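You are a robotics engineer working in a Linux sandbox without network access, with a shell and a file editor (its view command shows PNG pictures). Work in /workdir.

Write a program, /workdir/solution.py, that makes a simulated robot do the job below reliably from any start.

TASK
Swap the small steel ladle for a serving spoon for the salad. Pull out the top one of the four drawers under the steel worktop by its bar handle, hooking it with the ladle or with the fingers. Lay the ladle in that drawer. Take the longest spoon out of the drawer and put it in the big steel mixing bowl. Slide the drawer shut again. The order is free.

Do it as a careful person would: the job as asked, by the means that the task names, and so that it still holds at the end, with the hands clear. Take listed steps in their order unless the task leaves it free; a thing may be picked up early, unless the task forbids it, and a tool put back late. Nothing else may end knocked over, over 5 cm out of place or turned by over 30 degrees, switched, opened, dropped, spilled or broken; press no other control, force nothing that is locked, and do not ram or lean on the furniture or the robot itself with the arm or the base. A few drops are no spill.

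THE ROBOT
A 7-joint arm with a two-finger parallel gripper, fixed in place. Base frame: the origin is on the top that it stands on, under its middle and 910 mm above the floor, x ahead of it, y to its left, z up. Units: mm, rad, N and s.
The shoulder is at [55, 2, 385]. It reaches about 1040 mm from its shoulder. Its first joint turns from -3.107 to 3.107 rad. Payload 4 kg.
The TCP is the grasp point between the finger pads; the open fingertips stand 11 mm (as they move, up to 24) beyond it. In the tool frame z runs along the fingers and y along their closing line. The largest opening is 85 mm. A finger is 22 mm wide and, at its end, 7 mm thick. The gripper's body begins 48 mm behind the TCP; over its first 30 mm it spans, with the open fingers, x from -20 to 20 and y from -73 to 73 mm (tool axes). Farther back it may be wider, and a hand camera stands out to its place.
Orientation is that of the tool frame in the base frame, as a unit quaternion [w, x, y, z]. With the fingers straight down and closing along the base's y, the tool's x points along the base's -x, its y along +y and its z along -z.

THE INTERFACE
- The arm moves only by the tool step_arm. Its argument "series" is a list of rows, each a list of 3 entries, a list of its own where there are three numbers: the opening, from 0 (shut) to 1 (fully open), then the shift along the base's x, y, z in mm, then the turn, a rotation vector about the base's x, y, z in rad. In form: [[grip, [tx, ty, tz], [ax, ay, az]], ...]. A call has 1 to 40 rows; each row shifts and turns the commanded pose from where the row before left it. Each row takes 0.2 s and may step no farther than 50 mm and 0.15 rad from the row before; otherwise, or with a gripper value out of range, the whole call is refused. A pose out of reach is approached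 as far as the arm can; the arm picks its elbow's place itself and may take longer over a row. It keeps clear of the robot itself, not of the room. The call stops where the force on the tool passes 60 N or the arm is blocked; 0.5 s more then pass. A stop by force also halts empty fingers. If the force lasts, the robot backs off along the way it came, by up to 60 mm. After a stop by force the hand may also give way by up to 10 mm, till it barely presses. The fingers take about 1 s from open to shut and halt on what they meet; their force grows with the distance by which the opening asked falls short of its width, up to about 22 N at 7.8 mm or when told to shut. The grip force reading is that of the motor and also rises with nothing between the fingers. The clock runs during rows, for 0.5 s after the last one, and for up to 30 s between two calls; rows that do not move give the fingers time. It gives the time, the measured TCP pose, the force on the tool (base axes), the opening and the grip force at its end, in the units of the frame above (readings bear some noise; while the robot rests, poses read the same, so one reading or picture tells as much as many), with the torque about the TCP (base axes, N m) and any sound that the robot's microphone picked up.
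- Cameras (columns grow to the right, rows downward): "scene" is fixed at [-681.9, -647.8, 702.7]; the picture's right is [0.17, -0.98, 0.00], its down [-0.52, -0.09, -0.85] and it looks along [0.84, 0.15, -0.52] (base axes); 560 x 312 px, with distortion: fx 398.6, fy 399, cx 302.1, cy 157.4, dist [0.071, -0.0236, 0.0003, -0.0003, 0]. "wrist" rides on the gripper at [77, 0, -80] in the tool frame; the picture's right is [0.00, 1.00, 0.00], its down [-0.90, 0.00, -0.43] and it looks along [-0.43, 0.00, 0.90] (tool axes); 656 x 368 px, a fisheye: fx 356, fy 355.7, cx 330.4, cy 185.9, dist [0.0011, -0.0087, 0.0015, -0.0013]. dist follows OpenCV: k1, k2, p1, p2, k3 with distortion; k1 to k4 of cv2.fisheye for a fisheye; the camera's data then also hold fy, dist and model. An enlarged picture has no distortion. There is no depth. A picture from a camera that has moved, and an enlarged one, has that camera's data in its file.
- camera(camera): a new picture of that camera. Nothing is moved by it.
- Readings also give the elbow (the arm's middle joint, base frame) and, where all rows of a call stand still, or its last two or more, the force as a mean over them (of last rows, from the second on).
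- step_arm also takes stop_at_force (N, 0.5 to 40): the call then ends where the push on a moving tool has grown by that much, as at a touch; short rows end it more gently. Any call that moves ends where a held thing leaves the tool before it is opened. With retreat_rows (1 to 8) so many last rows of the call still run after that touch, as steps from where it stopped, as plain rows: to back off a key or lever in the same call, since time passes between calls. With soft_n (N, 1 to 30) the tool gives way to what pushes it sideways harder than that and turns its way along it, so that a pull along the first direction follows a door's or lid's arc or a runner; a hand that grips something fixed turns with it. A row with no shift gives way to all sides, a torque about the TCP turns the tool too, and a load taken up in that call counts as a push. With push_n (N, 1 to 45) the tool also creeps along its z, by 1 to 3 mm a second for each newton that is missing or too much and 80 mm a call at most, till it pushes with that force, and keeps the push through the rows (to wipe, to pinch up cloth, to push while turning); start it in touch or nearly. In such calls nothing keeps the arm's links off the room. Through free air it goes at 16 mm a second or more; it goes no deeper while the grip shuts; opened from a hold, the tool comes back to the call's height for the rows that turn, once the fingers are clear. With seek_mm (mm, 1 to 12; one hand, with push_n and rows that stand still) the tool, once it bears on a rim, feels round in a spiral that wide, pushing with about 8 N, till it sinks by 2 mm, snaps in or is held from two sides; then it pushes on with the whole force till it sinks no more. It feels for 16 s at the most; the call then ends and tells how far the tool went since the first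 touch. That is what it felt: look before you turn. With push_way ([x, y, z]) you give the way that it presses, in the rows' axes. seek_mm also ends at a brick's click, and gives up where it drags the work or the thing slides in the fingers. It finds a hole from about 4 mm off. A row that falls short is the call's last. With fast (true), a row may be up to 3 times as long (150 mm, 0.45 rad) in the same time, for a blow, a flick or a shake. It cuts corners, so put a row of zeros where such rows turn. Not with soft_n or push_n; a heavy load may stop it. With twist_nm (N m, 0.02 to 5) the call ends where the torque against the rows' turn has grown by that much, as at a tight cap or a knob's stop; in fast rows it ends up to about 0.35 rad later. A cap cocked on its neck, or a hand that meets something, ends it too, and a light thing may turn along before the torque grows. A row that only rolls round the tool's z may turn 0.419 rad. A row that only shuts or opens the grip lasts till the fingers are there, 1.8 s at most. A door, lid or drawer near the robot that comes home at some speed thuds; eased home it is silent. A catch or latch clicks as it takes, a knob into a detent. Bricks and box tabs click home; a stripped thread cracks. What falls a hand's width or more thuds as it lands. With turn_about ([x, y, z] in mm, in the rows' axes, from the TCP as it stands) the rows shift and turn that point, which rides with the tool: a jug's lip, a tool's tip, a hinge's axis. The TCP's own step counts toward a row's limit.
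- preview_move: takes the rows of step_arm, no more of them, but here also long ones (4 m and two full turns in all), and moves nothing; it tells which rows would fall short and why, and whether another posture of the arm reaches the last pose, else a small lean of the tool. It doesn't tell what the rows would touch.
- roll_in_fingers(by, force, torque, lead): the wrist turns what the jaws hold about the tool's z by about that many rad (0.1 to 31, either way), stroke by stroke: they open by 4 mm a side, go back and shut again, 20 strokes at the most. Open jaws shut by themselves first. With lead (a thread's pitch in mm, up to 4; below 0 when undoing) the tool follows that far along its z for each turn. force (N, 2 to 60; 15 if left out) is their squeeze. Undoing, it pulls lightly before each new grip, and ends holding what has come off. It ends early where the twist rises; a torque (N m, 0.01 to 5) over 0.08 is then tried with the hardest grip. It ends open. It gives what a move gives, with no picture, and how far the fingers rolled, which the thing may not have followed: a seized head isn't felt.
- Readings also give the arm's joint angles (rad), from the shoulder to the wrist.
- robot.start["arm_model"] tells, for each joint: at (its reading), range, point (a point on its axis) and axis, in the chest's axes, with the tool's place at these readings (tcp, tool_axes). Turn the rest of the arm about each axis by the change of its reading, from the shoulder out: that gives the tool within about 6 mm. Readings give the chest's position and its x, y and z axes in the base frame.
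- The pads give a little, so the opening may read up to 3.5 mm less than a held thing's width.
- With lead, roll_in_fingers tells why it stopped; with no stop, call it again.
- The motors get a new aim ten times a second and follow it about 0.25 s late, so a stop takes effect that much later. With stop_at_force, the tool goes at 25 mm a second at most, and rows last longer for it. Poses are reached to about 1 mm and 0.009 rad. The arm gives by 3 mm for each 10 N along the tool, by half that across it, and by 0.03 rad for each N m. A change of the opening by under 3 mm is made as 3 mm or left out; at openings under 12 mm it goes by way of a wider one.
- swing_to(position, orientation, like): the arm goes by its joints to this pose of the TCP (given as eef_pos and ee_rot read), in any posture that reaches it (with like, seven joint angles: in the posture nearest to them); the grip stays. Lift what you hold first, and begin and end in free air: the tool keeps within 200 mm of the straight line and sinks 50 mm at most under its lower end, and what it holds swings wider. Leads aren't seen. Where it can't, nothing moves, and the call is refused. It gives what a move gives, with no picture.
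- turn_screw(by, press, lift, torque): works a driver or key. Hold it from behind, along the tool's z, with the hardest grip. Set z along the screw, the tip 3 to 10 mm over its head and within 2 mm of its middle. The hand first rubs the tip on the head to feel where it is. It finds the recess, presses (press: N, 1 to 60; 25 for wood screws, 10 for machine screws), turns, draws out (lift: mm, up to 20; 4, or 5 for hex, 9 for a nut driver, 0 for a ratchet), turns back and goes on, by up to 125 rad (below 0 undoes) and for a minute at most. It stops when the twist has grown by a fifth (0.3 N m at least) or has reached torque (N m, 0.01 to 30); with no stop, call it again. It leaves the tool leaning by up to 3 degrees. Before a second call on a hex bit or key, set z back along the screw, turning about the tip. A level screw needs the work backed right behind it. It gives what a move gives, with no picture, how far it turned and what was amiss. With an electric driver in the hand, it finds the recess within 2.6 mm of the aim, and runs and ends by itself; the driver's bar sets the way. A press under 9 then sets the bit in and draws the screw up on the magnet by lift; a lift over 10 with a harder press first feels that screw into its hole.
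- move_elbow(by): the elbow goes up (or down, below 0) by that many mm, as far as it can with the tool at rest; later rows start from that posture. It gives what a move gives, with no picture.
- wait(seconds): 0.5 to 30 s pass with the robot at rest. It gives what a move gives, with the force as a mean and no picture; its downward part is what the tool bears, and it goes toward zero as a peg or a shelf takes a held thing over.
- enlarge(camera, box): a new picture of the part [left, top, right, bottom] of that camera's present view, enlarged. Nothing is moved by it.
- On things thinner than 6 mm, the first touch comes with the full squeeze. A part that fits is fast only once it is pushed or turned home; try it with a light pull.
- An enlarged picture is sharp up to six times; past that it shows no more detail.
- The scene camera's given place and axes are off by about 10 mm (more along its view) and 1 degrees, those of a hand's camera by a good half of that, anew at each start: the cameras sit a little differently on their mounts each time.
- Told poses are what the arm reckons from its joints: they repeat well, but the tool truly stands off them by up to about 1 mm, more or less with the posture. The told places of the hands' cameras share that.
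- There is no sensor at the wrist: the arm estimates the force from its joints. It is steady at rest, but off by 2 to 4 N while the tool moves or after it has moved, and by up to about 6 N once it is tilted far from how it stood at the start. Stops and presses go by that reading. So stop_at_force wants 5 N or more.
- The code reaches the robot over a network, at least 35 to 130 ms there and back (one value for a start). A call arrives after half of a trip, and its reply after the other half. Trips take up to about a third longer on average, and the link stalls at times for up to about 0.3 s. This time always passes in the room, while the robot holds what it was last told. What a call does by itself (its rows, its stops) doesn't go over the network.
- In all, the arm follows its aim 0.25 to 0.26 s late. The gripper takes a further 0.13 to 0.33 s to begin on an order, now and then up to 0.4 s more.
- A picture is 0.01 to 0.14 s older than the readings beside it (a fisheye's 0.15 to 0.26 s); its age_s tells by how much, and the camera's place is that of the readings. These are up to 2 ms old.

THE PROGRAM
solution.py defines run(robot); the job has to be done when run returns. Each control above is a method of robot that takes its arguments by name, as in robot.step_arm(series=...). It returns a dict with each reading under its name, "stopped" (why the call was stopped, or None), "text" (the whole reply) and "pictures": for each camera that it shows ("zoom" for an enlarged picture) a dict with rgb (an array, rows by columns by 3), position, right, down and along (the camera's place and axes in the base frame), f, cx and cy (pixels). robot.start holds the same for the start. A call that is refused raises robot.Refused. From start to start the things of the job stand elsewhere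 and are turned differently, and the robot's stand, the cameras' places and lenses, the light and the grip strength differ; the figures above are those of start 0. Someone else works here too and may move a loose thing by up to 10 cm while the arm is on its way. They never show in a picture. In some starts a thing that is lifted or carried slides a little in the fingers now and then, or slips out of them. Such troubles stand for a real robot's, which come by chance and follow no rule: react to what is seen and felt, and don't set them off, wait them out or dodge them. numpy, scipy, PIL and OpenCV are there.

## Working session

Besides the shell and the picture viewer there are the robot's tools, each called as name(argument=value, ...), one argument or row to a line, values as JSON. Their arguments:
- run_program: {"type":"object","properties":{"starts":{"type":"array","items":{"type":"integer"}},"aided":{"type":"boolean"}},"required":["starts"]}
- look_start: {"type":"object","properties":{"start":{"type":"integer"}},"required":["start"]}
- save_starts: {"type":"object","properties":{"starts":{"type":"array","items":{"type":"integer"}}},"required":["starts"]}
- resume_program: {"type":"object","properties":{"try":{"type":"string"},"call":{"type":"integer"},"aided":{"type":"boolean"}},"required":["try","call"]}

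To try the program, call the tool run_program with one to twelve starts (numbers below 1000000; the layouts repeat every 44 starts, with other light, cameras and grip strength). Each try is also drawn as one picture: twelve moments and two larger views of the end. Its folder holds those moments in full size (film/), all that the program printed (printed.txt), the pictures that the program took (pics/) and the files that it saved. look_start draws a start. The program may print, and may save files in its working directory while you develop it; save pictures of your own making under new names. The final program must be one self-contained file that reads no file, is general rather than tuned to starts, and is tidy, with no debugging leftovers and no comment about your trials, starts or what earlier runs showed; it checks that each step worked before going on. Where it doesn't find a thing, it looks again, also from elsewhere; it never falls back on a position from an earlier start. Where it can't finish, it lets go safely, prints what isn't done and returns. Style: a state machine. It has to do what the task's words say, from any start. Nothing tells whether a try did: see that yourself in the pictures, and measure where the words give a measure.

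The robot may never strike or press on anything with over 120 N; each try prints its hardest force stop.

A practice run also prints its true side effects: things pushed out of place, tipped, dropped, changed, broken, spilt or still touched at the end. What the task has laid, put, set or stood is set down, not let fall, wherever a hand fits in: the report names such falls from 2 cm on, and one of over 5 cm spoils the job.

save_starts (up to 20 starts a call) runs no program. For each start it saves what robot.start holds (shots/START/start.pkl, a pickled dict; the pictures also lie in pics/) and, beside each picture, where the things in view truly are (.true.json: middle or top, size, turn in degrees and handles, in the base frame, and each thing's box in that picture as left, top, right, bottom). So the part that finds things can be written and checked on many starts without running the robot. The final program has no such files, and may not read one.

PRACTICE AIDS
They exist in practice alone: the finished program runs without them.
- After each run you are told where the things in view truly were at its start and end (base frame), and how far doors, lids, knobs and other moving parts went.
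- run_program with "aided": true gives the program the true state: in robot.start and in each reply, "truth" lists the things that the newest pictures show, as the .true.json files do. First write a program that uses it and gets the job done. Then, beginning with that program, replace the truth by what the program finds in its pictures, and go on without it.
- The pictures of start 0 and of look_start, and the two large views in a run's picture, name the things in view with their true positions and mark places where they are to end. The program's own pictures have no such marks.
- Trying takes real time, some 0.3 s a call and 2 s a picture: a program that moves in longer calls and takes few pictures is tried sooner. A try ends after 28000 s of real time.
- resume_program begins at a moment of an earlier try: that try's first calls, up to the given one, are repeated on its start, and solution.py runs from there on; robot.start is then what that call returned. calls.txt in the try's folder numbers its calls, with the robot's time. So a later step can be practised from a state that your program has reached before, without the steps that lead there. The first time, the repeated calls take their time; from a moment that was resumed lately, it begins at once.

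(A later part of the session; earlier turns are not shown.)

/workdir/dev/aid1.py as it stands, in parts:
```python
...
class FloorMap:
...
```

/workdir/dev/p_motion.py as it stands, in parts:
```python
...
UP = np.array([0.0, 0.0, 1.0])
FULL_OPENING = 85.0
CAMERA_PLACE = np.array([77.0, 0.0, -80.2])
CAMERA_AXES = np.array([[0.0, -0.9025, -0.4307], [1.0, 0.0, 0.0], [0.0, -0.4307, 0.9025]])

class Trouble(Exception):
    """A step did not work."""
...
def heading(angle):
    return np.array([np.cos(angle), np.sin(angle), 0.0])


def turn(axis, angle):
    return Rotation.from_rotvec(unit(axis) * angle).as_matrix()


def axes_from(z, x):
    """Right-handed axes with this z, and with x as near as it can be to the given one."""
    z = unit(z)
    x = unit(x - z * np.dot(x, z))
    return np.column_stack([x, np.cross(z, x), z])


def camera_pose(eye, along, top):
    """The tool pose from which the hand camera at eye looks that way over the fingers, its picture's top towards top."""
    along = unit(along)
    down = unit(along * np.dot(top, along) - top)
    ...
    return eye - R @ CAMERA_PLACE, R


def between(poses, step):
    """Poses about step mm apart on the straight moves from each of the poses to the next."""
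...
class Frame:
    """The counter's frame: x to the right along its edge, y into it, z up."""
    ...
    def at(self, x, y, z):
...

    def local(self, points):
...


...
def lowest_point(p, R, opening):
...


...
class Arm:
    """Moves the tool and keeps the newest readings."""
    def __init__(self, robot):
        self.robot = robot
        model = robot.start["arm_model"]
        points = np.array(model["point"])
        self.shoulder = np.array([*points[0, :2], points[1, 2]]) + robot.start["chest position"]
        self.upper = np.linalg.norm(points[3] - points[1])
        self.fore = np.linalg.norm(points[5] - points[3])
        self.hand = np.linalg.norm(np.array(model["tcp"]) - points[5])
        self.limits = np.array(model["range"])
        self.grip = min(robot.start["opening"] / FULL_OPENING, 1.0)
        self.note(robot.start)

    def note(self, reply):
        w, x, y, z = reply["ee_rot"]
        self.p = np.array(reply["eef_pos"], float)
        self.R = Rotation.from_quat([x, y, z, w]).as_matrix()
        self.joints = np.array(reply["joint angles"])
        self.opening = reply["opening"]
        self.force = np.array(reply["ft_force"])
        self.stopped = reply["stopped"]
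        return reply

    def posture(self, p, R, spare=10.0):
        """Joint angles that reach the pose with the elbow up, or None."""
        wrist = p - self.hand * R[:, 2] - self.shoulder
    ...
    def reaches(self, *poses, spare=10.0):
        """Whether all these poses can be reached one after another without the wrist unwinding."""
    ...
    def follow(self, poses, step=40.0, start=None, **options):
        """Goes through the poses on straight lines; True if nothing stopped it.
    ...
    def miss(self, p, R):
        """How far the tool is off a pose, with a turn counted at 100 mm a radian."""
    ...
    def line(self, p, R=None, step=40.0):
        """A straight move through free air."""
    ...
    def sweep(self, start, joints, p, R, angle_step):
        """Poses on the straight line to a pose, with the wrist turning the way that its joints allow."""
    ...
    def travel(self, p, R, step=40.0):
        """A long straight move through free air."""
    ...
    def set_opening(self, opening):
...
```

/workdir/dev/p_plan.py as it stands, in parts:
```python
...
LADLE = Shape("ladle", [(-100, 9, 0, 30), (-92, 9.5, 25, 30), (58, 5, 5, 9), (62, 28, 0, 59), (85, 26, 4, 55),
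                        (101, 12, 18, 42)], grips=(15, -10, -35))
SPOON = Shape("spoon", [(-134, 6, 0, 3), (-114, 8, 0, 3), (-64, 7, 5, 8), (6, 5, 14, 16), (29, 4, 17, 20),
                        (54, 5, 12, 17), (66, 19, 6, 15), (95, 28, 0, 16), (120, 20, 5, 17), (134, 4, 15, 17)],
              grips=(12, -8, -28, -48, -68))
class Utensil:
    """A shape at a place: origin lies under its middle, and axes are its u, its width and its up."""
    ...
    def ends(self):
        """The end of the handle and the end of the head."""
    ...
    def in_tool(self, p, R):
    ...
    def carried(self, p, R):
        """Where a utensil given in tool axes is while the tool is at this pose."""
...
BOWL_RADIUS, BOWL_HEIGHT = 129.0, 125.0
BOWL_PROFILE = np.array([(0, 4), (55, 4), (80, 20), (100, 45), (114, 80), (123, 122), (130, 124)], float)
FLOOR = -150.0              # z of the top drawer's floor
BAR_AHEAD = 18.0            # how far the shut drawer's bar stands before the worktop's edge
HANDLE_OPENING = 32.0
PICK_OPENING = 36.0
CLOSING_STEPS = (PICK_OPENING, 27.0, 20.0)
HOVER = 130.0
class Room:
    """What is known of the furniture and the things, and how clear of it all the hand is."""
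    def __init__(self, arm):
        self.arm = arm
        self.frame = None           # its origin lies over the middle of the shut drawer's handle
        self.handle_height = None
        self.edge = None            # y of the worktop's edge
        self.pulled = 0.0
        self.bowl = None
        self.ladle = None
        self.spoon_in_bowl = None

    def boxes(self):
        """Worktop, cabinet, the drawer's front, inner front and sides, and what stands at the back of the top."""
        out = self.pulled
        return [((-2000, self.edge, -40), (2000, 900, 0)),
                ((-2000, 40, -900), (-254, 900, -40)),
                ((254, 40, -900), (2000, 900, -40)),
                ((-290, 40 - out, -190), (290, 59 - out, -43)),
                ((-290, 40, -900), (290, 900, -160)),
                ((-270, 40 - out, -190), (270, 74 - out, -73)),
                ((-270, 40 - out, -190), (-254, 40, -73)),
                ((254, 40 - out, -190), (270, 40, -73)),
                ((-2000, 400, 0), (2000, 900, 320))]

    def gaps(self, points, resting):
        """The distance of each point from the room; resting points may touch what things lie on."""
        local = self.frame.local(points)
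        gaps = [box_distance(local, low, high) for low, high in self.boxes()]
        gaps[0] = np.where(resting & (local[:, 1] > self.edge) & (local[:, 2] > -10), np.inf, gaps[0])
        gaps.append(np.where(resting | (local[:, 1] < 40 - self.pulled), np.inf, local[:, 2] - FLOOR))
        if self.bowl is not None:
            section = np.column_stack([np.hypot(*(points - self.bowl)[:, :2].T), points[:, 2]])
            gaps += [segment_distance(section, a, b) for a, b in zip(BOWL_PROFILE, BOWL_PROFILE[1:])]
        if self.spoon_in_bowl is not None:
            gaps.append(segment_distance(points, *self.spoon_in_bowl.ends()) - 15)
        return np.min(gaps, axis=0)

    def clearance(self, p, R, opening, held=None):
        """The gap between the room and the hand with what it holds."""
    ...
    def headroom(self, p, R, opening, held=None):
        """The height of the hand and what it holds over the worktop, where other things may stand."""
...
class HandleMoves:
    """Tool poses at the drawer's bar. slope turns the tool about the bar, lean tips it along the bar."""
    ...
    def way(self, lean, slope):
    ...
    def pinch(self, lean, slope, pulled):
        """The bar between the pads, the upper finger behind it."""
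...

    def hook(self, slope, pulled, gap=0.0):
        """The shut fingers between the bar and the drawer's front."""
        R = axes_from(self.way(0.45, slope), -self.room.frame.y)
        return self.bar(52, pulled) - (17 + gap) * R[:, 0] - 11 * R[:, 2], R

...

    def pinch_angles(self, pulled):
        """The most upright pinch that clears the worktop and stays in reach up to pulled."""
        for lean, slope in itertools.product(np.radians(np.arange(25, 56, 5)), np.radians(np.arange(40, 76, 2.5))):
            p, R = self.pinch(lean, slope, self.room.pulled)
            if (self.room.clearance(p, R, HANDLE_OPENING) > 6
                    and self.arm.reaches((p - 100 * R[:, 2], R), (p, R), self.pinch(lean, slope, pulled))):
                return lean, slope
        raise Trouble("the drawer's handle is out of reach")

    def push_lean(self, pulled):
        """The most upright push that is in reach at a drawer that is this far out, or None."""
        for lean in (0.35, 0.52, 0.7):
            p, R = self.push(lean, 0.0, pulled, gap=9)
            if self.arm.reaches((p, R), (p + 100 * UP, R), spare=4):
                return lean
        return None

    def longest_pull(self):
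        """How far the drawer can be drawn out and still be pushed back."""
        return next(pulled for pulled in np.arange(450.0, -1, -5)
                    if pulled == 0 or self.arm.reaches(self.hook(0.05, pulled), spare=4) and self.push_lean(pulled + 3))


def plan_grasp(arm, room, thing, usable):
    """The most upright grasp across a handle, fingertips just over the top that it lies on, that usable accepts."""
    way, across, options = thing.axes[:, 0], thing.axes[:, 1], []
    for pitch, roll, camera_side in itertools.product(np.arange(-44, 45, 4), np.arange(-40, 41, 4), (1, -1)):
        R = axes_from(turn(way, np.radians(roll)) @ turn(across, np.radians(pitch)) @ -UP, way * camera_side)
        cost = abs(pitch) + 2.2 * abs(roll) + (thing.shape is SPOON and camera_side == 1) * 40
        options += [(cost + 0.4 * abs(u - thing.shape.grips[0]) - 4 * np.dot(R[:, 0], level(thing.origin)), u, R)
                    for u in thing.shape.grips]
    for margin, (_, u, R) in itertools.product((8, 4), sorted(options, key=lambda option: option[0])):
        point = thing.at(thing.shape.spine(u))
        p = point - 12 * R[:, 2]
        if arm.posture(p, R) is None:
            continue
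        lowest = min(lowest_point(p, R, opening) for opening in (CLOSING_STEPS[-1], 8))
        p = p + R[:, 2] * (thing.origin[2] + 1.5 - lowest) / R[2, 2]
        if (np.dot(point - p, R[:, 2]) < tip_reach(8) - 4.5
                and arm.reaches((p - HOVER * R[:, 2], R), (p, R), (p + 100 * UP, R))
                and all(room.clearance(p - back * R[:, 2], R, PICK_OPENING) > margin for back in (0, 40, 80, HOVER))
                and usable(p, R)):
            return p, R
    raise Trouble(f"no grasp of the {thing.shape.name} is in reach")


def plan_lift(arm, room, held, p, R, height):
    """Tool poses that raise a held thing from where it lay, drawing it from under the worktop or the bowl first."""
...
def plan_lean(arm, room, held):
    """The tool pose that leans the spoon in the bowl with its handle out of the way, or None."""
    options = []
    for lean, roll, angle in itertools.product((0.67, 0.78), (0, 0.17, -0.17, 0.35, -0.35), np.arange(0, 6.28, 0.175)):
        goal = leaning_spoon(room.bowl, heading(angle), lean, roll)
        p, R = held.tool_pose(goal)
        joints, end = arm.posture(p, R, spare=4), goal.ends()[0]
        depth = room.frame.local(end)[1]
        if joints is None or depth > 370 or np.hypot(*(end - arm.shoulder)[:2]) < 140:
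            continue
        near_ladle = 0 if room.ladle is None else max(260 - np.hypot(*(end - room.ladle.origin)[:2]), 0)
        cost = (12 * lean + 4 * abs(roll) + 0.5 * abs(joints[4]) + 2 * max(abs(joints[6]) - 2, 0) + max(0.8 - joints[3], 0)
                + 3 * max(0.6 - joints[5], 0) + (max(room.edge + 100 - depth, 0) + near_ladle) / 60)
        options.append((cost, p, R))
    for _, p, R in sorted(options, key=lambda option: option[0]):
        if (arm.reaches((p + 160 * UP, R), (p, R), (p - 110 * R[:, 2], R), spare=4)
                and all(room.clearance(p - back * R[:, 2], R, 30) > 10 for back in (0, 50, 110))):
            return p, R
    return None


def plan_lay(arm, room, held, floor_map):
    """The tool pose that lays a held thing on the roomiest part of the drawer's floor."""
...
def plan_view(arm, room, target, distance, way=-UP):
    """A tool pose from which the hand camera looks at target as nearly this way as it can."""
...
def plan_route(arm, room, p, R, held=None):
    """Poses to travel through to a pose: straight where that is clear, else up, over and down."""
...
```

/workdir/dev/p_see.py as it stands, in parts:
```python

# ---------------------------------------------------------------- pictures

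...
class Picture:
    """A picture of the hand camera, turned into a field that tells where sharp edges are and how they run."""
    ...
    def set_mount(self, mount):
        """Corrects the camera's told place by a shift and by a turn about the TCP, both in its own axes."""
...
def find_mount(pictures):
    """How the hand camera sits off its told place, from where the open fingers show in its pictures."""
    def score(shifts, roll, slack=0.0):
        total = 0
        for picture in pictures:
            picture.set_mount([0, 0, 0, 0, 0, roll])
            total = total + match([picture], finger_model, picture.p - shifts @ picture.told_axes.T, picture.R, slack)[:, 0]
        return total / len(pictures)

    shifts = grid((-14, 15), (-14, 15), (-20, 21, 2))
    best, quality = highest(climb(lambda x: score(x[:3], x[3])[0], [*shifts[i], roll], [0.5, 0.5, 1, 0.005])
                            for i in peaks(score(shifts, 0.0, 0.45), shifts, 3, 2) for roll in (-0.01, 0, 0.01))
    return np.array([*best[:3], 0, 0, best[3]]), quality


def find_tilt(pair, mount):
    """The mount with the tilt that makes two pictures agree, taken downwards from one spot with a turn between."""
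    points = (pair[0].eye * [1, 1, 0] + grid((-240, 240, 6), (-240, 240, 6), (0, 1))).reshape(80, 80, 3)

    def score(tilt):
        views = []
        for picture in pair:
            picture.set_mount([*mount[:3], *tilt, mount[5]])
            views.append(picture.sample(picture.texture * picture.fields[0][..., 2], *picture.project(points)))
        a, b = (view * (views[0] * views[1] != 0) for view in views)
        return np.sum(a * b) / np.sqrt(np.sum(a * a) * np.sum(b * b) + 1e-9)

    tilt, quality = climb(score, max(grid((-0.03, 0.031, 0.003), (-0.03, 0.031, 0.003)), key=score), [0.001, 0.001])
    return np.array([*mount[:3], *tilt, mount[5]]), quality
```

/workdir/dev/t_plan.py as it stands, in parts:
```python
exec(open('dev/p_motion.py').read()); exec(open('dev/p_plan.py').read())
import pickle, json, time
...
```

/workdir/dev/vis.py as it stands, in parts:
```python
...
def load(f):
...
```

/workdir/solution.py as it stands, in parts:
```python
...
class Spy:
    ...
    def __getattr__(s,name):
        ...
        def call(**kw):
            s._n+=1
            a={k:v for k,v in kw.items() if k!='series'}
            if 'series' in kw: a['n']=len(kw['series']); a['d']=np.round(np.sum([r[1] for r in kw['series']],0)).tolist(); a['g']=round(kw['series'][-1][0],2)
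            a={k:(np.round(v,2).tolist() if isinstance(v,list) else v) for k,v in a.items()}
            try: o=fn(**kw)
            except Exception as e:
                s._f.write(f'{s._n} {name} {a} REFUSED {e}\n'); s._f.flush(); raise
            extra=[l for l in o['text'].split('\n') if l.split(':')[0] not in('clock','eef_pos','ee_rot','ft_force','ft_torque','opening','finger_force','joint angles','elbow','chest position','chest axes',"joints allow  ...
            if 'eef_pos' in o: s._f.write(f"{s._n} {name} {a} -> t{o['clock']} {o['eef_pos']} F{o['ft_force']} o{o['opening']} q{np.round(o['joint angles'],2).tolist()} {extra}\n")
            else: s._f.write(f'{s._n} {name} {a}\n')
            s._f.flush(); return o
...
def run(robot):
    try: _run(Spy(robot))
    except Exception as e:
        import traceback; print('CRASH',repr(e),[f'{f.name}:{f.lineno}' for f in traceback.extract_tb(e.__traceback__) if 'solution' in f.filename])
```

```bash
cd /workdir; python - <<'E'
s=open('dev/p_plan.py').read()
a=s.index('    def hook(self'); b=s.index('    def pinch_angles')
s=s[:a]+'''    def hook(self, pulled, gap=0.0):
        """The shut fingers between the bar and the drawer's front."""
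        R = axes_from(self.way(0.45, np.interp(pulled, (140, 240), (0.3, 0.05))), -self.room.frame.y)
        return self.bar(52, pulled) - (17 + gap) * R[:, 0] - 11 * R[:, 2], R

    def push(self, lean, pulled, gap=0.0):
        """The shut fingers against the bar's outer side."""
        R = axes_from(self.way(lean, np.interp(pulled, (120, 320), (0.45, 0.0))), -self.room.frame.y)
        return self.bar(78, pulled) + (17 + gap) * R[:, 0] - 8 * R[:, 2], R

'''+s[b:]
a=s.index('    def push_lean(self'); b=s.index('def plan_grasp')
s=s[:a]+'''    def push_lean(self, pulled):
        """The most upright push that is in reach from a drawer this far out till it is shut, or None."""
        return next((lean for lean in (0.35, 0.52, 0.7) if self.arm.reaches(
            *(self.push(lean, out, gap=9) for out in np.linspace(pulled, -20, 8)), spare=4)), None)

    def longest_pull(self):
        """How far the drawer can be drawn out and still be pushed back."""
        return next(pulled for pulled in np.arange(450.0, -1, -5)
                    if pulled == 0 or self.arm.reaches(self.hook(pulled), spare=4) and self.push_lean(pulled + 3))


'''+s[b:]
a=s.index('    def boxes(self'); b=s.index('    def gaps(self')
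s=s[:a]+'''    def boxes(self):
        """Worktop, cabinet, the drawer's front, inner front and sides, and where other things stand on the top."""
        out = self.pulled
        return [((-2000, BAR_AHEAD, -40), (2000, 900, 0)),
                ((-2000, 40, -900), (-HALF_WIDTH, 900, -40)),
                ((HALF_WIDTH, 40, -900), (2000, 900, -40)),
                ((-290, 40, -900), (290, 900, -160)),
                ((-290, 40 - out, -190), (290, 59 - out, -43)),
                ((-270, 40 - out, -190), (270, FRONT_WALL - out, WALL_TOP)),
                ((-270, 40 - out, -190), (-HALF_WIDTH, 40, WALL_TOP)),
                ((HALF_WIDTH, 40 - out, -190), (270, 40, WALL_TOP)),
                ((-2000, -20, 0), (2000, 900, 135)) if self.bowl is None else ((-2000, 400, 0), (2000, 900, 320))]

'''+s[b:]
s=s.replace("        self.edge = None            # y of the worktop's edge\n","").replace("self.edge","BAR_AHEAD").replace("room.edge","BAR_AHEAD")
s=s.replace("FLOOR = -150.0              # z of the top drawer's floor\n","FLOOR, WALL_TOP, HALF_WIDTH, FRONT_WALL = -150.0, -73.0, 254.0, 74.0        # the inside of the shut top drawer\n")
s=s.replace("BAR_AHEAD","EDGE").replace("EDGE = 18.0            # how far the shut drawer's bar stands before the worktop's edge","EDGE = 18.0                 # the worktop's edge, behind the shut drawer's bar")
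open('dev/p_plan.py','w').write(s)
s=open('dev/p_motion.py').read()
s=s.replace("FULL_OPENING = 85.0\n","FULL_OPENING = 85.0\nEMPTY = 0.8                 # shut fingers that read less than this hold nothing\n")
s=s.replace("        self.note(robot.start)\n","        self.held = None        # the utensil between the fingers, in tool axes\n        self.note(robot.start)\n")
s=s.replace('''        self.stopped = reply["stopped"]
        return reply
''','''        self.stopped = reply["stopped"]
        if self.held is not None and self.opening < EMPTY:
            name, self.held = self.held.shape.name, None
            raise Trouble(f"the {name} is not between the fingers")
''')
s=s.replace('''        self.force = np.array(reply["ft_force"])\n''','')
open('dev/p_motion.py','w').write(s)
E
cat > dev/p_job.py <<'E'


# ---------------------------------------------------------------- the job

State = enum.Enum("State", "SURVEY FIND_DRAWER FIND_THINGS UNLATCH DRAW_OUT TAKE_SPOON PUT_SPOON TAKE_LADLE LAY_LADLE "
                           "SHUT_DRAWER WITHDRAW DONE")
MAX_TRIES = 5
# For trouble in a state: the state to try again from, and the state to go on with once the tries are used up.
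ON_TROUBLE = {
    State.SURVEY: (State.SURVEY, State.DONE),
    State.FIND_DRAWER: (State.SURVEY, State.DONE),
    State.FIND_THINGS: (State.FIND_THINGS, State.DONE),
    State.UNLATCH: (State.UNLATCH, State.SHUT_DRAWER),
    State.DRAW_OUT: (State.DRAW_OUT, State.SHUT_DRAWER),
    State.TAKE_SPOON: (State.TAKE_SPOON, State.TAKE_LADLE),
    State.PUT_SPOON: (State.TAKE_SPOON, State.TAKE_LADLE),
    State.TAKE_LADLE: (State.TAKE_LADLE, State.SHUT_DRAWER),
    State.LAY_LADLE: (State.TAKE_LADLE, State.SHUT_DRAWER),
    State.SHUT_DRAWER: (State.SHUT_DRAWER, State.WITHDRAW),
    State.WITHDRAW: (State.WITHDRAW, State.DONE),
}


class Job:
    """The state machine. Each state is a method that checks its own result and returns the next state."""

    def __init__(self, robot):
        self.robot = robot
        self.arm = Arm(robot)
        self.room = Room(self.arm)
        self.mount = np.zeros(6)
        self.tries = collections.Counter()
        self.side = None            # on which side of the robot, along the counter, the job lies
        self.floor_map = None
        self.way_back = []          # tool poses that take a held thing back to where it lay
        self.ladle_laid = False
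        self.drawer_shut = True

    def run(self):
        state = State.SURVEY
        while state is not State.DONE:
            try:
                state = getattr(self, state.name.lower())()
            except (Trouble, self.robot.Refused) as trouble:
                print(f"{state.name}: {trouble}")
                self.get_clear()
                self.tries[state] += 1
                state = ON_TROUBLE[state][self.tries[state] >= MAX_TRIES]
        undone = [words for words, done in (("the longest spoon is not in the bowl", self.room.spoon_in_bowl),
                                            ("the ladle is not in the drawer", self.ladle_laid),
                                            ("the drawer is not shut", self.drawer_shut)) if not done]
        print("Not done: " + "; ".join(undone) + "." if undone else "Done.")

    # ------------------------------------------------------------ moving

    def go(self, p, R):
        for pose in plan_route(self.arm, self.room, p, R, self.arm.held):
            if self.arm.miss(*pose) > 3:
                self.arm.travel(*pose)

    def approach(self, p, R, slow, force=8.0):
        """The last stretch to a pose, slowly and ready for a touch; how far short of it the tool stays."""
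        self.arm.line(p + slow, R, step=25)
        self.arm.follow([(p, R)], step=5, stop_at_force=force)
        return float(np.linalg.norm(self.arm.p - p))

    def back_off(self, distance):
        self.arm.line(self.arm.p - distance * self.arm.R[:, 2], step=25)

    def set_down(self, p, R, opening):
        """Lowers the held thing till it is borne, lets go, and gives where it was left."""
        self.approach(p, R, 35 * UP)
        thing, self.arm.held = self.arm.held.carried(self.arm.p, self.arm.R), None
        self.arm.set_opening(opening)
        self.back_off(110)
        self.arm.set_opening(FULL_OPENING)
        return thing

    def get_clear(self):
        """After trouble: takes a held thing back to where it lay, and draws the empty hand away."""
        arm, failures = self.arm, (Trouble, self.robot.Refused)
        with contextlib.suppress(*failures):
            if arm.held is not None:
                self.go(*self.way_back[0])
                arm.follow(self.way_back[1:-1], step=20)
                self.set_down(*self.way_back[-1], PICK_OPENING)
                return
        with contextlib.suppress(*failures):
            if arm.held is not None:
                arm.follow([(arm.p + (FLOOR - arm.p[2]) * UP, arm.R)], step=5, stop_at_force=8)
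        arm.held = None
        with contextlib.suppress(*failures):
            if arm.grip == 0 and arm.opening > EMPTY:
                arm.set_opening(HANDLE_OPENING)
            if self.room.frame is not None and arm.p[2] < 200:
                self.back_off(90)
        with contextlib.suppress(*failures):
            if arm.p[2] < 60:
                arm.line(arm.p + 60 * UP)
            arm.set_opening(FULL_OPENING)

    # ------------------------------------------------------------ looking

    def snap(self, wide):
        """What the hand camera shows once the arm has come to rest: all of it, or its middle square enlarged."""
        self.arm.note(self.robot.wait(seconds=0.5))
        if wide:
            return self.robot.camera(camera="wrist")["pictures"]["wrist"]
        height, width = self.robot.start["pictures"]["wrist"]["rgb"].shape[:2]
        box = [(width - height) // 2, 0, (width + height) // 2, height]
        return self.robot.enlarge(camera="wrist", box=box)["pictures"]["zoom"]

    def picture(self, wide=False):
        return Picture(self.snap(wide), self.mount, self.arm.opening)

    def look(self, place, distance, slant=(0, 0), wide=False):
        """A list with a picture of this place of the counter's frame; it is empty if no viewpoint is in reach."""
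        frame = self.room.frame
        pose = plan_view(self.arm, self.room, frame.at(*place), distance, frame.axes @ [*slant, -1])
        if pose is None:
            return []
        self.go(*pose)
        return [self.picture(wide)]

    def search(self, find, *rounds):
        """Takes the views of one round after another till find gives something for the pictures so far."""
        pictures = []
        for views in rounds:
            pictures += [picture for view in views for picture in self.look(*view)]
            found = find(pictures) if pictures else None
            if found is not None:
                return found
        return None

    def worktop_views(self):
        """Rounds of views that cover more and more of the worktop."""
        return ([((x * self.side, 170, 0), 500) for x in (-190, 190)],
                [((0, 120, 0), 400, (0, 0.35))],
                [((x * self.side, 200, 0), 480) for x in (-430, 430)])

    def drawer_views(self):
        """Rounds of views of the open drawer: from above, then slanting in under the worktop."""
        middle = (FRONT_WALL - self.room.pulled + EDGE) / 2
        return ([((x * self.side, middle, FLOOR), 460) for x in (-110, 110)],
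                [((0, EDGE - 50, FLOOR), 480, (0, 0.6))],
                [((x * self.side, EDGE, FLOOR), 400, (0, 0.9)) for x in (-130, 130)])

    def seek_on_worktop(self, shape, near=None):
        room = self.room
        rounds = [] if near is None else [[(room.frame.local(near), 400)]]
        return self.search(lambda pictures: find_lying(shape, pictures, room, 0.0), *rounds, *self.worktop_views())

    def seek_in_drawer(self, shape):
        return self.search(lambda pictures: find_lying(shape, pictures, self.room, FLOOR), *self.drawer_views())

    def seek_bowl(self):
        room = self.room
        rounds = [] if room.bowl is None else [[(room.frame.local(room.bowl + BOWL_HEIGHT * UP), 400)]]
        bowl = self.search(lambda pictures: find_bowl(pictures, room), *rounds, *self.worktop_views())
        if bowl is None:
            raise Trouble("the mixing bowl is not to be seen")
        room.bowl = bowl

    def seek_spoon_in_bowl(self):
        """Looks into the bowl and notes whether the spoon is in it."""
        def find(pictures):
            room.bowl = next(bowl for bowl in (find_bowl(pictures, room), room.bowl) if bowl is not None)
            return find_in_bowl(pictures, room)

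        room = self.room
        place = room.frame.local(room.bowl + BOWL_HEIGHT * UP)
        room.spoon_in_bowl = self.search(find, [(place, 400)], [(place, 350, (0, 0.3))])
        return room.spoon_in_bowl

    def measure_pull(self):
        """Looks how far the drawer is out."""
        room = self.room
        pulled = self.search(lambda pictures: find_pull(pictures, room), *(
            [((0, -out, room.handle_height), 340, (0, slant))]
            for out, slant in ((room.pulled, 0.35), (room.pulled, 0.7), (100, 0.4), (330, 0.2))))
        if pulled is None:
            raise Trouble("the drawer's handle is not to be seen")
        room.pulled = max(pulled, 0.0)
        return pulled

    # ------------------------------------------------------------ picking up

    def take(self, thing, height, usable=lambda held: True):
        """Takes a utensil by its handle and lifts it to this height."""
        def works(p, R):
            held = thing.in_tool(p, R)
            return usable(held) and plan_lift(arm, room, held, p, R, height)

        arm, room, moved = self.arm, self.room, np.inf
        for _ in range(4):
            p, R = plan_grasp(arm, room, thing, works)
            self.go(p - HOVER * R[:, 2], R)
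            if moved < 12:
                break
            seen = find_again(thing, self.picture(), room)
            if seen is None:
                raise Trouble(f"the {thing.shape.name} is no longer where it was")
            moved, thing = np.linalg.norm(np.subtract(seen.ends(), thing.ends()), axis=1).max(), seen
        else:
            raise Trouble(f"the {thing.shape.name} does not stay where it is seen")
        self.close_in(p, R)
        if arm.set_opening(0) > 22:
            raise Trouble(f"the fingers shut on something wider than the {thing.shape.name}'s handle")
        arm.held = thing.in_tool(p, R)
        lift = plan_lift(arm, room, arm.held, p, R, height)
        self.way_back = lift[::-1] + [(p, R)]
        if not (arm.follow(lift[:1], step=8) and arm.follow(lift[1:], step=25)):
            raise Trouble(f"the {thing.shape.name} does not come free")

    def close_in(self, p, R):
        """Brings the fingers down round a handle; a hand that leans narrows them on the way to keep them off the top."""
        slow = -60 * R[:, 2]
        for opening in CLOSING_STEPS:
            back = max(lowest_point(p, R, CLOSING_STEPS[-1]) - lowest_point(p, R, opening), 0) / -R[2, 2]
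            self.arm.set_opening(opening)
            if self.approach(p - back * R[:, 2], R, slow + back * R[:, 2]) > 6:
                raise Trouble("the fingers met something on their way down")
            if back < 1:
                return
            slow = self.arm.p - p

    # ------------------------------------------------------------ states

    def survey(self):
        """Looks down from high up where the scene camera points, to learn the hand camera's mount and the top's edge."""
        arm, start, room = self.arm, self.robot.start["pictures"], self.room
        scene = start["scene"]
        aim = scene["position"] - scene["along"] * scene["position"][2] / scene["along"][2]
        attempt = self.tries[State.SURVEY] + self.tries[State.FIND_DRAWER]
        bearing = np.arctan2(aim[1], aim[0]) + 0.15 * attempt * (-1) ** attempt
        shots = []
        for out in (heading(bearing + offset) for offset in (-0.3, 0.3, 0.0)):
            pose = camera_pose(arm.shoulder * [1, 1, 0] + 430 * out + 530 * UP, -UP, out)
            (arm.travel if room.frame is None else self.go)(*pose)
            shots.append(self.snap(wide=True))
        mount = find_mount([Picture(shot, self.mount, None) for shot in shots + [start["wrist"]]])
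        eye, spin = Picture(shots[-1], mount, None).eye, turn(UP, 1.5)
        arm.travel(eye + spin @ (arm.p - eye), spin @ arm.R)
        pictures = [Picture(shot, mount, arm.opening) for shot in shots + [self.snap(wide=True)]]
        self.mount = find_tilt(pictures[-2:], mount)
        for picture in pictures:
            picture.set_mount(self.mount)
        room.frame = find_edge(pictures)
        if room.frame is None:
            raise Trouble("the worktop's edge is not to be seen")
        self.side = np.sign(np.dot(aim, room.frame.x))
        return State.FIND_DRAWER

    def find_drawer(self):
        """Looks along the front under the worktop for the top one in a stack of bar handles."""
        room = self.room
        bar = self.search(lambda pictures: find_top_bar(pictures[-1], room.frame), *(
            [((along * self.side, 0, -160), 430, (0, 1), True)] for along in (560, 750, 350)))
        if bar is None:
            raise Trouble("the drawers are not to be seen")
        room.frame, room.handle_height = Frame(room.frame.at(*bar), room.frame.y), bar[2]
        return State.FIND_THINGS

    def find_things(self):
        def find(pictures):
            room.bowl = find_bowl(pictures, room)
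            return None if room.bowl is None else find_lying(LADLE, pictures, room, 0.0)

        room = self.room
        room.ladle = self.search(find, *self.worktop_views())
        if room.ladle is None:
            raise Trouble(f"the {'mixing bowl' if room.bowl is None else 'ladle'} is not to be seen")
        return State.UNLATCH

    def unlatch(self):
        """Takes the bar between the fingers and pulls the drawer off its catch, far enough to hook it from above."""
        arm, room = self.arm, self.room
        if self.drawer_shut:
            place = (0, 0, room.handle_height)
            bar = self.search(lambda pictures: fit_bar(pictures, room.frame, place),
                              [(place, 330, (0, slant)) for slant in (0.35, 1.3)], [(place, 280, (0, 0.7))])
            if bar is None:
                raise Trouble("the drawer's handle is not to be seen")
            room.frame, room.handle_height = Frame(room.frame.at(*bar), room.frame.y), bar[2]
        elif self.measure_pull() > UNLATCHED - 15:
            return State.DRAW_OUT
        moves = HandleMoves(arm, room)
        angles = moves.pinch_angles(UNLATCHED)
        p, R = moves.pinch(*angles, room.pulled)
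        self.go(p - 100 * R[:, 2], R)
        arm.set_opening(HANDLE_OPENING)
        if self.approach(p, R, -35 * R[:, 2], force=12) > 6 or not 7 < arm.set_opening(0) < 16:
            raise Trouble("the fingers did not get round the bar")
        self.drawer_shut = False
        off_catch = moves.pinch(*angles, min(room.pulled + 50, UNLATCHED))
        if arm.follow([off_catch], step=3):
            arm.follow([moves.pinch(*angles, UNLATCHED)], step=12, start=off_catch)
        room.pulled += np.dot(p - arm.p, room.frame.y)
        arm.set_opening(HANDLE_OPENING)
        self.back_off(70)
        arm.set_opening(FULL_OPENING)
        if self.measure_pull() < UNLATCHED - 15:
            raise Trouble("the drawer did not follow the hand")
        return State.DRAW_OUT

    def draw_out(self):
        """Hooks the shut fingers behind the bar and draws the drawer out as far as the arm can push it back from."""
        arm, room = self.arm, self.room
        moves = HandleMoves(arm, room)
        goal = moves.longest_pull()
        if self.tries[State.DRAW_OUT] and self.measure_pull() > goal - 25:
            return State.TAKE_SPOON
        p, R = moves.hook(room.pulled, gap=4)
        arm.set_opening(0)
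        self.go(p - 80 * R[:, 2], R)
        if self.approach(p, R, -40 * R[:, 2], force=10) > 6:
            raise Trouble("the fingers did not get behind the bar")
        before = room.pulled
        arm.follow([moves.hook(pulled) for pulled in np.linspace(before + 15, goal, 5)], step=14)
        room.pulled = before - 4 + np.dot(p - arm.p, room.frame.y)
        arm.line(arm.p + 2 * room.frame.y)
        self.back_off(110)
        arm.set_opening(FULL_OPENING)
        if self.measure_pull() < goal - 25:
            raise Trouble("the drawer did not come all the way")
        return State.TAKE_SPOON

    def take_spoon(self):
        arm, room = self.arm, self.room
        if (self.tries[State.TAKE_SPOON] or self.tries[State.PUT_SPOON]) and self.seek_spoon_in_bowl():
            return State.TAKE_LADLE
        spoon = self.seek_in_drawer(SPOON) or self.seek_on_worktop(SPOON)
        if spoon is None:
            raise Trouble("the longest spoon is not to be seen")
        self.take(spoon, 170, lambda held: plan_lean(arm, room, held))
        return State.PUT_SPOON

    def put_spoon(self):
        """Leans the spoon in the bowl, after a last look at the bowl from right over it."""
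        arm, room, moved = self.arm, self.room, np.inf
        for _ in range(4):
            pose = plan_lean(arm, room, arm.held)
            if pose is None:
                raise Trouble("the bowl is out of reach with this hold of the spoon")
            self.go(pose[0] + 150 * UP, pose[1])
            if moved < 12:
                break
            before, seen = room.bowl, find_bowl([self.picture()], room, near=True)
            if seen is None:
                self.seek_bowl()
            else:
                room.bowl = seen
            moved = np.linalg.norm(room.bowl - before)
        else:
            raise Trouble("the bowl does not stay where it is seen")
        room.spoon_in_bowl = self.set_down(*pose, 30)
        if not self.seek_spoon_in_bowl():
            raise Trouble("the spoon is not to be seen in the bowl")
        return State.TAKE_LADLE

    def take_ladle(self):
        """Maps the free part of the drawer's floor, then takes the ladle from wherever it lies."""
        room = self.room
        self.floor_map = self.search(lambda pictures: FloorMap(pictures, room), self.drawer_views()[0])
        if self.floor_map is None:
            raise Trouble("the drawer's floor is not to be seen")
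        ladle = self.seek_on_worktop(LADLE, near=room.ladle.origin) or self.seek_in_drawer(LADLE)
        if ladle is None:
            raise Trouble("the ladle is not to be seen")
        room.ladle, self.ladle_laid = ladle, ladle.origin[2] < 0
        self.take(ladle, 110)
        self.ladle_laid = False
        return State.LAY_LADLE

    def lay_ladle(self):
        p, R = plan_lay(self.arm, self.room, self.arm.held, self.floor_map)
        self.go(p + (130 - p[2]) * UP, R)
        ladle = self.set_down(p, R, PICK_OPENING)
        if not (find_again(ladle, self.picture(), self.room) or self.seek_in_drawer(LADLE)):
            raise Trouble("the ladle is not to be seen in the drawer")
        self.ladle_laid = True
        return State.SHUT_DRAWER

    def shut_drawer(self):
        """Pushes on the bar with the shut fingers, and eases the drawer home into its catch."""
        arm, room = self.arm, self.room
        if self.measure_pull() > SHUT:
            moves = HandleMoves(arm, room)
            lean = moves.push_lean(room.pulled) or 0.7
            p, R = moves.push(lean, room.pulled, gap=9)
            arm.set_opening(0)
            self.go(p - 100 * R[:, 2], R)
            if self.approach(p, R, -40 * R[:, 2], force=10) > 6:
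                raise Trouble("the fingers did not get in front of the bar")
            path = [moves.push(lean, pulled) for pulled in np.linspace(room.pulled, min(room.pulled, 25), 6)]
            if arm.follow(path, step=14):
                arm.follow([moves.push(lean, -25)], step=4, stop_at_force=25 + 5 * min(self.tries[State.SHUT_DRAWER], 3),
                           start=path[-1])
            room.pulled = max(room.pulled + 9 + np.dot(p - arm.p, room.frame.y), 0.0)
            arm.line(arm.p - 15 * room.frame.y - 80 * arm.R[:, 2], step=25)
            arm.set_opening(FULL_OPENING)
            if self.measure_pull() > SHUT:
                raise Trouble("the drawer is still ajar")
        self.drawer_shut = True
        return State.WITHDRAW

    def withdraw(self):
        """Ends high over the bowl, with a last look that the spoon is still in it."""
        self.seek_spoon_in_bowl()
        return State.DONE


def run(robot):
    Job(robot).run()
E
sed -i 's/^HANDLE_OPENING = 32.0/SHUT, UNLATCHED = 3.0, 120.0        # how far the drawer is out\nHANDLE_OPENING = 32.0/' dev/p_plan.py
sed -i 's/    return np.array(\[\*best\[:3\], 0, 0, best\[3\]\]), quality/    return np.array([*best[:3], 0, 0, best[3]])/; s/    return np.array(\[\*mount\[:3\], \*tilt, mount\[5\]\]), quality/    return np.array([*mount[:3], *tilt, mount[5]])/' dev/p_see.py
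python -c "
import pickle;s=pickle.load(open('/workdir/shots/0/start.pkl','rb'));print(s.keys(),s['pictures']['wrist'].keys())"; cat runs/019_start18/pics/005*.json | head -c 900; python -c "
import json;L=json.load(open('/workdir/runs/019_start18/log.json'));print([t for t in L['log'][-2]['truth'] if t['name'] in('top drawer','serving spoon','sauce ladle','steel mixing bowl')])"
```

```text
dict_keys(['stopped', 'text', 'clock', 'eef_pos', 'ee_rot', 'ft_force', 'ft_torque', 'opening', 'finger_force', 'joint angles', 'elbow', 'chest position', 'chest axes', 'pictures', 'arm_model']) dict_keys(['position', 'right', 'down', 'along', 'f', 'cx', 'cy', 'fy', 'dist', 'model', 'age_s', 'rgb'])
[{'name': 'top drawer', 'centre': [346.0, -644.0, -131.0], 'handles': [[173.0, -817.0, -113.0]], 'moves': 'slides', 'axis': [-0.71, -0.71, 0.0], 'now': 337.2, 'shut_open': [0.0, 475.0]}, {'name': 'sauce ladle', 'centre': [304.0, -742.0, -120.0], 'size': [201.0, 56.0, 59.0], 'yaw': -45.0, 'tilt': 0, 'foot_top_z': [-150.0, -90.0], 'handles': [[277.0, -715.0, -131.0]]}, {'name': 'steel mixing bowl', 'centre': [431.0, -375.0, 63.0], 'size': [260.0, 256.0, 125.0], 'yaw': -45.0, 'tilt': 0, 'foot_top_z': [0.0, 125.0]}]cat: 'runs/019_start18/pics/005*.json': No such file or directory
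```

```bash
cd /workdir; cat > dev/wrap.py <<'E'

# ---- dev wrapper
import json as _json, pickle as _pickle, time as _time, sys as _sys
class W: T={}; npic=0; job=None; finds=[]; pics=[]; state=''; log=None; fake=False
def _truth_frame():
    d=W.T['top drawer']; a=np.array(d['axis']); a=heading(np.round(np.arctan2(a[1],a[0])/np.radians(5))*np.radians(5)); return Frame(np.array(d['handles'][0])-a*d['now'],-a)
def _lying(shape,z):
    t=W.T.get({'spoon':'serving spoon','ladle':'sauce ladle'}[shape.name])
    if t is None or abs(t['foot_top_z'][0]-z)>3 or t['foot_top_z'][1]-z>70: return None
    return Utensil.lying(shape,[*t['centre'][:2],z],heading(np.radians(t['yaw'])))
class TrueMap:
    def __init__(s,pictures,room):
        s.x0,s.y0=-260,-460; g=np.zeros((250,260),np.uint8); F=room.frame
        cv2.rectangle(g,(3,int((74-room.pulled-s.y0)/2)),(257,int((18-s.y0)/2)),1,-1)
        for t in W.T.values():
            if 'size' in t and 'centre' in t and -160<t['centre'][2]<-100:
                a=heading(np.radians(t['yaw'])); b=np.cross(UP,a); c=np.array(t['centre'])
                P=F.local([c+a*i*t['size'][0]/2+b*j*t['size'][1]/2 for i,j in((1,1),(1,-1),(-1,-1),(-1,1))])[:,:2]
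                cv2.fillPoly(g,[np.round((P-[s.x0,s.y0])/2).astype(np.int32)],0)
        s.d=cv2.distanceTransform(g,cv2.DIST_L2,5)*2
    def gap(s,P):
        i=np.clip(np.round((P-[s.x0,s.y0])/2).astype(int),0,[259,249]); return s.d[i[...,1],i[...,0]]
def _edge(pictures):
    F=_truth_frame(); return Frame(F.at(F.local([0,0,0])[0],0,0),F.y)
def _inbowl(pictures,room):
    t=W.T.get('serving spoon')
    if t is None or t['centre'][2]<20 or np.hypot(*(np.array(t['centre'])-room.bowl)[:2])>125: return None
    way=heading(np.radians(t['yaw'])); lean=np.radians(t['tilt']); A=axes_from(UP*np.cos(lean)+way*np.sin(lean),way)
    return Utensil(SPOON,np.array(t['centre'])-10*A[:,2],A)
TRUE=dict(find_edge=_edge,
  find_top_bar=lambda picture,frame: frame.local(_truth_frame().at(0,0,-113)),
  fit_bar=lambda pictures,frame,place: frame.local(_truth_frame().at(0,0,-113)),
  find_pull=lambda pictures,room: room.pulled if W.fake else W.T['top drawer']['now'],
  find_bowl=lambda pictures,room,near=False: np.array(W.T['steel mixing bowl']['centre'])*[1,1,0],
  find_lying=lambda shape,pictures,room,z: _lying(shape,z),
  find_again=lambda thing,picture,room: thing if W.fake else _lying(thing.shape,thing.origin[2] if abs(thing.origin[2])<1e-6 else (0. if thing.origin[2]>-70 else FLOOR)),
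  find_in_bowl=lambda pictures,room: room.spoon_in_bowl if W.fake else _inbowl(pictures,room),
  FloorMap=TrueMap)
def _differ(a,b):
    if a is None or b is None: return 0. if a is b else 999.
    if isinstance(a,Frame): return max(abs(np.dot(a.at(x,0,0)-b.origin,b.y)) for x in(-700,0,700))
    if isinstance(a,Utensil): return float(np.linalg.norm(np.subtract(a.ends(),b.ends()),axis=1).max())
    if hasattr(a,'gap'): return 0.
    return float(np.linalg.norm(np.subtract(a,b)))
def _pack(x):
    if isinstance(x,Picture): return ('pic',x.data['index'])
    if isinstance(x,list): return ('list',[_pack(y) for y in x])
    if isinstance(x,Room): return ('room',{k:_pack(v) for k,v in vars(x).items() if k!='arm'})
    if isinstance(x,Frame): return ('frame',x.origin,x.y)
    if isinstance(x,Shape): return ('shape',x.name)
    if isinstance(x,Utensil): return ('thing',x.shape.name,x.origin,x.axes)
    if hasattr(x,'gap'): return ('val',None)
    return ('val',x)
LIMIT=dict(find_edge=8,find_top_bar=20,fit_bar=4,find_pull=4,find_bowl=6,find_lying=8,find_again=6,find_in_bowl=30,FloorMap=1)
def _wrap(name):
    real=globals().get(name)
    def f(*a,**k):
        e=dict(name=name,state=W.state,args=[_pack(x) for x in a],kw=k,mount=None if W.fake else W.job.mount.copy())
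        got=true=None; t0=_time.time()
        if MODE!='truth': got=real(*a,**k); e['got']=_pack(got)
        e['time']=_time.time()-t0
        if W.T:
            true=TRUE[name](*a,**k); e['true']=_pack(true); e['T']=dict(W.T)
        W.finds.append(e)
        if MODE=='truth': return true
        if W.T:
            d=_differ(got,true)
            if d>LIMIT[name]:
                print('?',W.state,name,len(W.finds)-1,'none' if got is None else round(d))
                if MODE=='shadow' and got is not None: return true
        return got
    globals()[name]=f
for _n in TRUE: _wrap(_n)
class Spy:
    def __init__(s,robot):
        s._r=robot; s.start=robot.start; s.Refused=robot.Refused; s._f=open('spy.txt','w'); s._n=0
        W.T={t['name']:t for t in robot.start.get('truth',[])}
    def __getattr__(s,name):
        fn=getattr(s._r,name)
        def call(**kw):
            s._n+=1
            a={k:v for k,v in kw.items() if k!='series'}
            if 'series' in kw: a['n']=len(kw['series']); a['d']=np.round(np.sum([r[1] for r in kw['series']],0)).tolist(); a['g']=round(kw['series'][-1][0],2)
            a={k:(np.round(v,2).tolist() if isinstance(v,list) else v) for k,v in a.items()}
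            try: o=fn(**kw)
            except Exception as e:
                s._f.write(f'{s._n} {W.state} {name} {a} REFUSED {e}\n'); s._f.flush(); raise
            W.T.update({t['name']:t for t in o.get('truth',[])})
            for d in (o.get('pictures') or {}).values():
                d['index']=len(W.pics); W.pics.append(dict(state=W.state,opening=W.job.arm.opening,call=s._n,held=_pack(W.job.arm.held),T=dict(W.T),caller=[_sys._getframe(i).f_code.co_name for i in range(2,5)]))
            extra=[l for l in o['text'].split('\n') if l.split(':')[0] not in('clock','eef_pos','ee_rot','ft_force','ft_torque','opening','finger_force','joint angles','elbow','chest position','chest axes',"joints allow a turn about the tool's z of")]
            if 'eef_pos' in o: s._f.write(f"{s._n} {W.state} {name} {a} -> t{o['clock']} {o['eef_pos']} F{o['ft_force']} o{o['opening']} q{np.round(o['joint angles'],2).tolist()} {extra}\n")
            else: s._f.write(f'{s._n} {W.state} {name} {a} pic {len(W.pics)-1}\n')
            s._f.flush(); return o
        return call
def _tag(name):
    m=getattr(Job,name)
    def f(self):
        W.state=name; return m(self)
    setattr(Job,name,f)
for _s in State:
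    if _s is not State.DONE: _tag(_s.name.lower())
def run(robot):
    try:
        W.job=Job(Spy(robot)); W.job.run()
    except Exception as e:
        import traceback; print('CRASH',repr(e),[f'{f.name}:{f.lineno}' for f in traceback.extract_tb(e.__traceback__)][-5:])
    _pickle.dump(dict(finds=W.finds,pics=W.pics),open('finds.pkl','wb'))
E
cat > dev/build.sh <<'E'
#!/bin/bash
# usage: build.sh truth|shadow|real|final
cd /workdir
if [ "$1" = final ]; then cat dev/p_motion.py dev/p_plan.py dev/p_see.py dev/p_job.py > solution.py
else (cat dev/p_motion.py dev/p_plan.py dev/p_see.py dev/p_job.py; echo "MODE='$1'"; cat dev/wrap.py) > solution.py; fi
python -c "compile(open('solution.py').read(),'s','exec')"
E
chmod +x dev/build.sh
cat > dev/fake.py <<'E'
import sys,json,pickle,time,os
MODE='truth'
for f in('p_motion','p_plan','p_see','p_job','wrap'): exec(compile(open(f'/workdir/dev/{f}.py').read(),f,'exec'))
W.fake=True
class Dummy(Picture):
    def __init__(s,data,mount,opening): s.data=dict(index=0); s.eye=W.job.arm.p+W.job.arm.R@CAMERA_PLACE
    def set_mount(s,m): pass
Picture=Dummy; find_mount=lambda p:np.zeros(6); find_tilt=lambda p,m:m
Job.snap=lambda s,wide: None
class Fake:
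    class Refused(Exception): pass
    def __init__(s,i):
        s.start=pickle.load(open(f'/workdir/shots/{i}/start.pkl','rb')); s.r=dict(s.start); s.rows=0; s.low=99; s.notes=[]
    def step_arm(s,series,stop_at_force=None):
        a=W.job.arm; p,R=a.p.copy(),a.R.copy(); s.rows+=len(series)
        for g,t,w in series:
            assert np.linalg.norm(t)<=50 and np.linalg.norm(w)<=.15
            p=p+t; R=Rotation.from_rotvec(w).as_matrix()@R
            if a.posture(p,R,0) is None and W.state not in s.notes: s.notes.append(W.state)
        q=a.posture(p,R,0); x,y,z,w=Rotation.from_matrix(R).as_quat()
        o=g*85 if g>0 else (11 if W.state in('unlatch','take_spoon','put_spoon','take_ladle','lay_ladle') else 0)
        s.r.update({'eef_pos':p,'ee_rot':[w,x,y,z],'opening':o,'stopped':None,'joint angles':a.joints if q is None else q}); return s.r
    def swing_to(s,**k): s.notes.append('swing'); return s.r
def trial(i,X,Y,yaw):
    r=Fake(i); W.T={}; W.finds=[]
    for c in('scene','wrist'):
        for t in json.load(open(f'/workdir/shots/{i}/pics/000_{c}.true.json'))['things']: W.T[t['name']]=t
    F=_truth_frame(); W.job=J=Job(r)
    def lying(shape,pictures,room,z):
        if shape is SPOON: return Utensil.lying(SPOON,F.at(X,Y-room.pulled,FLOOR),F.axes@heading(np.radians(yaw))) if z<0 else None
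        return _lying(shape,z)
    TRUE['find_lying']=lying; t=time.time(); print(i,end=' ')
    import io; b=io.StringIO()
    with contextlib.redirect_stdout(b): J.run()
    print(list(dict.fromkeys(b.getvalue().strip().split('\n'))),r.notes,r.rows,round(time.time()-t),flush=True)
if __name__=='__main__':
    known={0:(-100,101,172),24:(-23,393,180),7:(46,355,90),30:(216,293,90),37:(46,343,90),28:(98,222,90),22:(135,203,90),2:(46,159,90)}
    for i in eval(sys.argv[1]): trial(i,*known.get(i,(46,293,90)))
E
python dev/fake.py "[0,24,28,18]"
```

```text
0 ['Done.'] [] 671 4
24 ['Done.'] [] 699 3
28 ['LAY_LADLE: no way there is clear', 'Not done: the ladle is not in the drawer.'] [] 1167 13
18 ['Done.'] [] 632 3
```

```bash
cd /workdir; cat > /tmp/t2.py <<'E'
import sys; sys.argv=['x','[]']
exec(open('/workdir/dev/fake.py').read())
_pr=plan_route
def plan_route(arm,room,p,R,held=None):
    try: return _pr(arm,room,p,R,held)
    except Trouble:
        if not hasattr(W,'said'):
            W.said=1; F=room.frame
            print(W.state,F.local(arm.p).round(),F.local(p).round(),arm.joints.round(2),arm.posture(p,R).round(2),file=sys.stderr)
            for height in (-np.inf, 60, 130, 200, 270, 340, 410):
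                start, goal = (np.array([*point[:2], max(point[2], height)]) for point in (arm.p, p))
                joints = arm.posture(start, arm.R, spare=0.0) if start[2] > arm.p[2] else arm.joints
                if joints is None or arm.posture(goal, R, spare=2.0) is None: print(height,'unreach',joints is None,file=sys.stderr); continue
                poses=list(between([(arm.p,arm.R),(start, arm.R)] + arm.sweep(start, joints, goal, R, 0.15)+[(p,R)],25))
                print(height,np.min([(room.clearance(*pose, arm.opening, held), room.headroom(*pose, arm.opening, held)) for pose in poses],axis=0),file=sys.stderr)
        raise
trial(28,98,222,90)
E
python /tmp/t2.py; python dev/fake.py "range(44)" | grep -v "\['Done.'\] \[\]"
```

```text
28 ['LAY_LADLE: no way there is clear', 'Not done: the ladle is not in the drawer.'] [] 1167 14
Still running in the background as job /tmp/bash_jobs.1000/41dc3e1bda6d (pid 3397).lay_ladle [291. 154. 110.] [ -71. -181.  130.] [1.65 1.37 0.   0.55 0.13 0.58 1.17] [ 0.79  1.21  0.    0.88 -0.56  1.42 -2.65]
-inf [ 0.38374084 63.98915609]
60 [ 0.38374084 63.98915609]
130 [5.6511364e-03 8.0136464e+01]
200 unreach False
270 unreach False
340 unreach True
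410 unreach True
```

```bash
cd /workdir; cat /tmp/bash_jobs.1000/41dc3e1bda6d/stdout /tmp/bash_jobs.1000/41dc3e1bda6d/rc 2>&1 | tail -20; ps aux | grep fake | head
```

```text
19 ['Done.'] ['survey'] 652 2
20 ['Done.'] ['survey'] 660 2
21 ['Done.'] ['survey', 'take_ladle'] 657 2
22 ['TAKE_SPOON: no grasp of the spoon is in reach', 'Not done: the longest spoon is not in the bowl.'] ['survey'] 716 18
23 ['Done.'] ['survey'] 699 2
25 ['Done.'] ['survey', 'take_ladle'] 677 2
26 ['Done.'] ['survey', 'take_ladle'] 696 2
27 ['Done.'] ['take_ladle'] 655 2
28 ['LAY_LADLE: no way there is clear', 'Not done: the ladle is not in the drawer.'] [] 1167 13
29 ['Done.'] ['survey'] 672 2
30 ['Done.'] ['withdraw'] 728 3
31 ['Done.'] ['survey'] 642 2
33 ['Done.'] ['survey'] 650 2
34 ['Done.'] ['take_ladle'] 657 2
35 ['Done.'] ['survey'] 684 2
36 ['Done.'] ['survey'] 677 2
37 ['Done.'] ['survey'] 649 4
38 ['Done.'] ['survey'] 644 2
43 ['Done.'] ['survey', 'take_ladle', 'lay_ladle', 'shut_drawer'] 662 2
0
agent     3529  0.0  0.0   4320  2648 ?        S    10:31   0:00 grep fake
```

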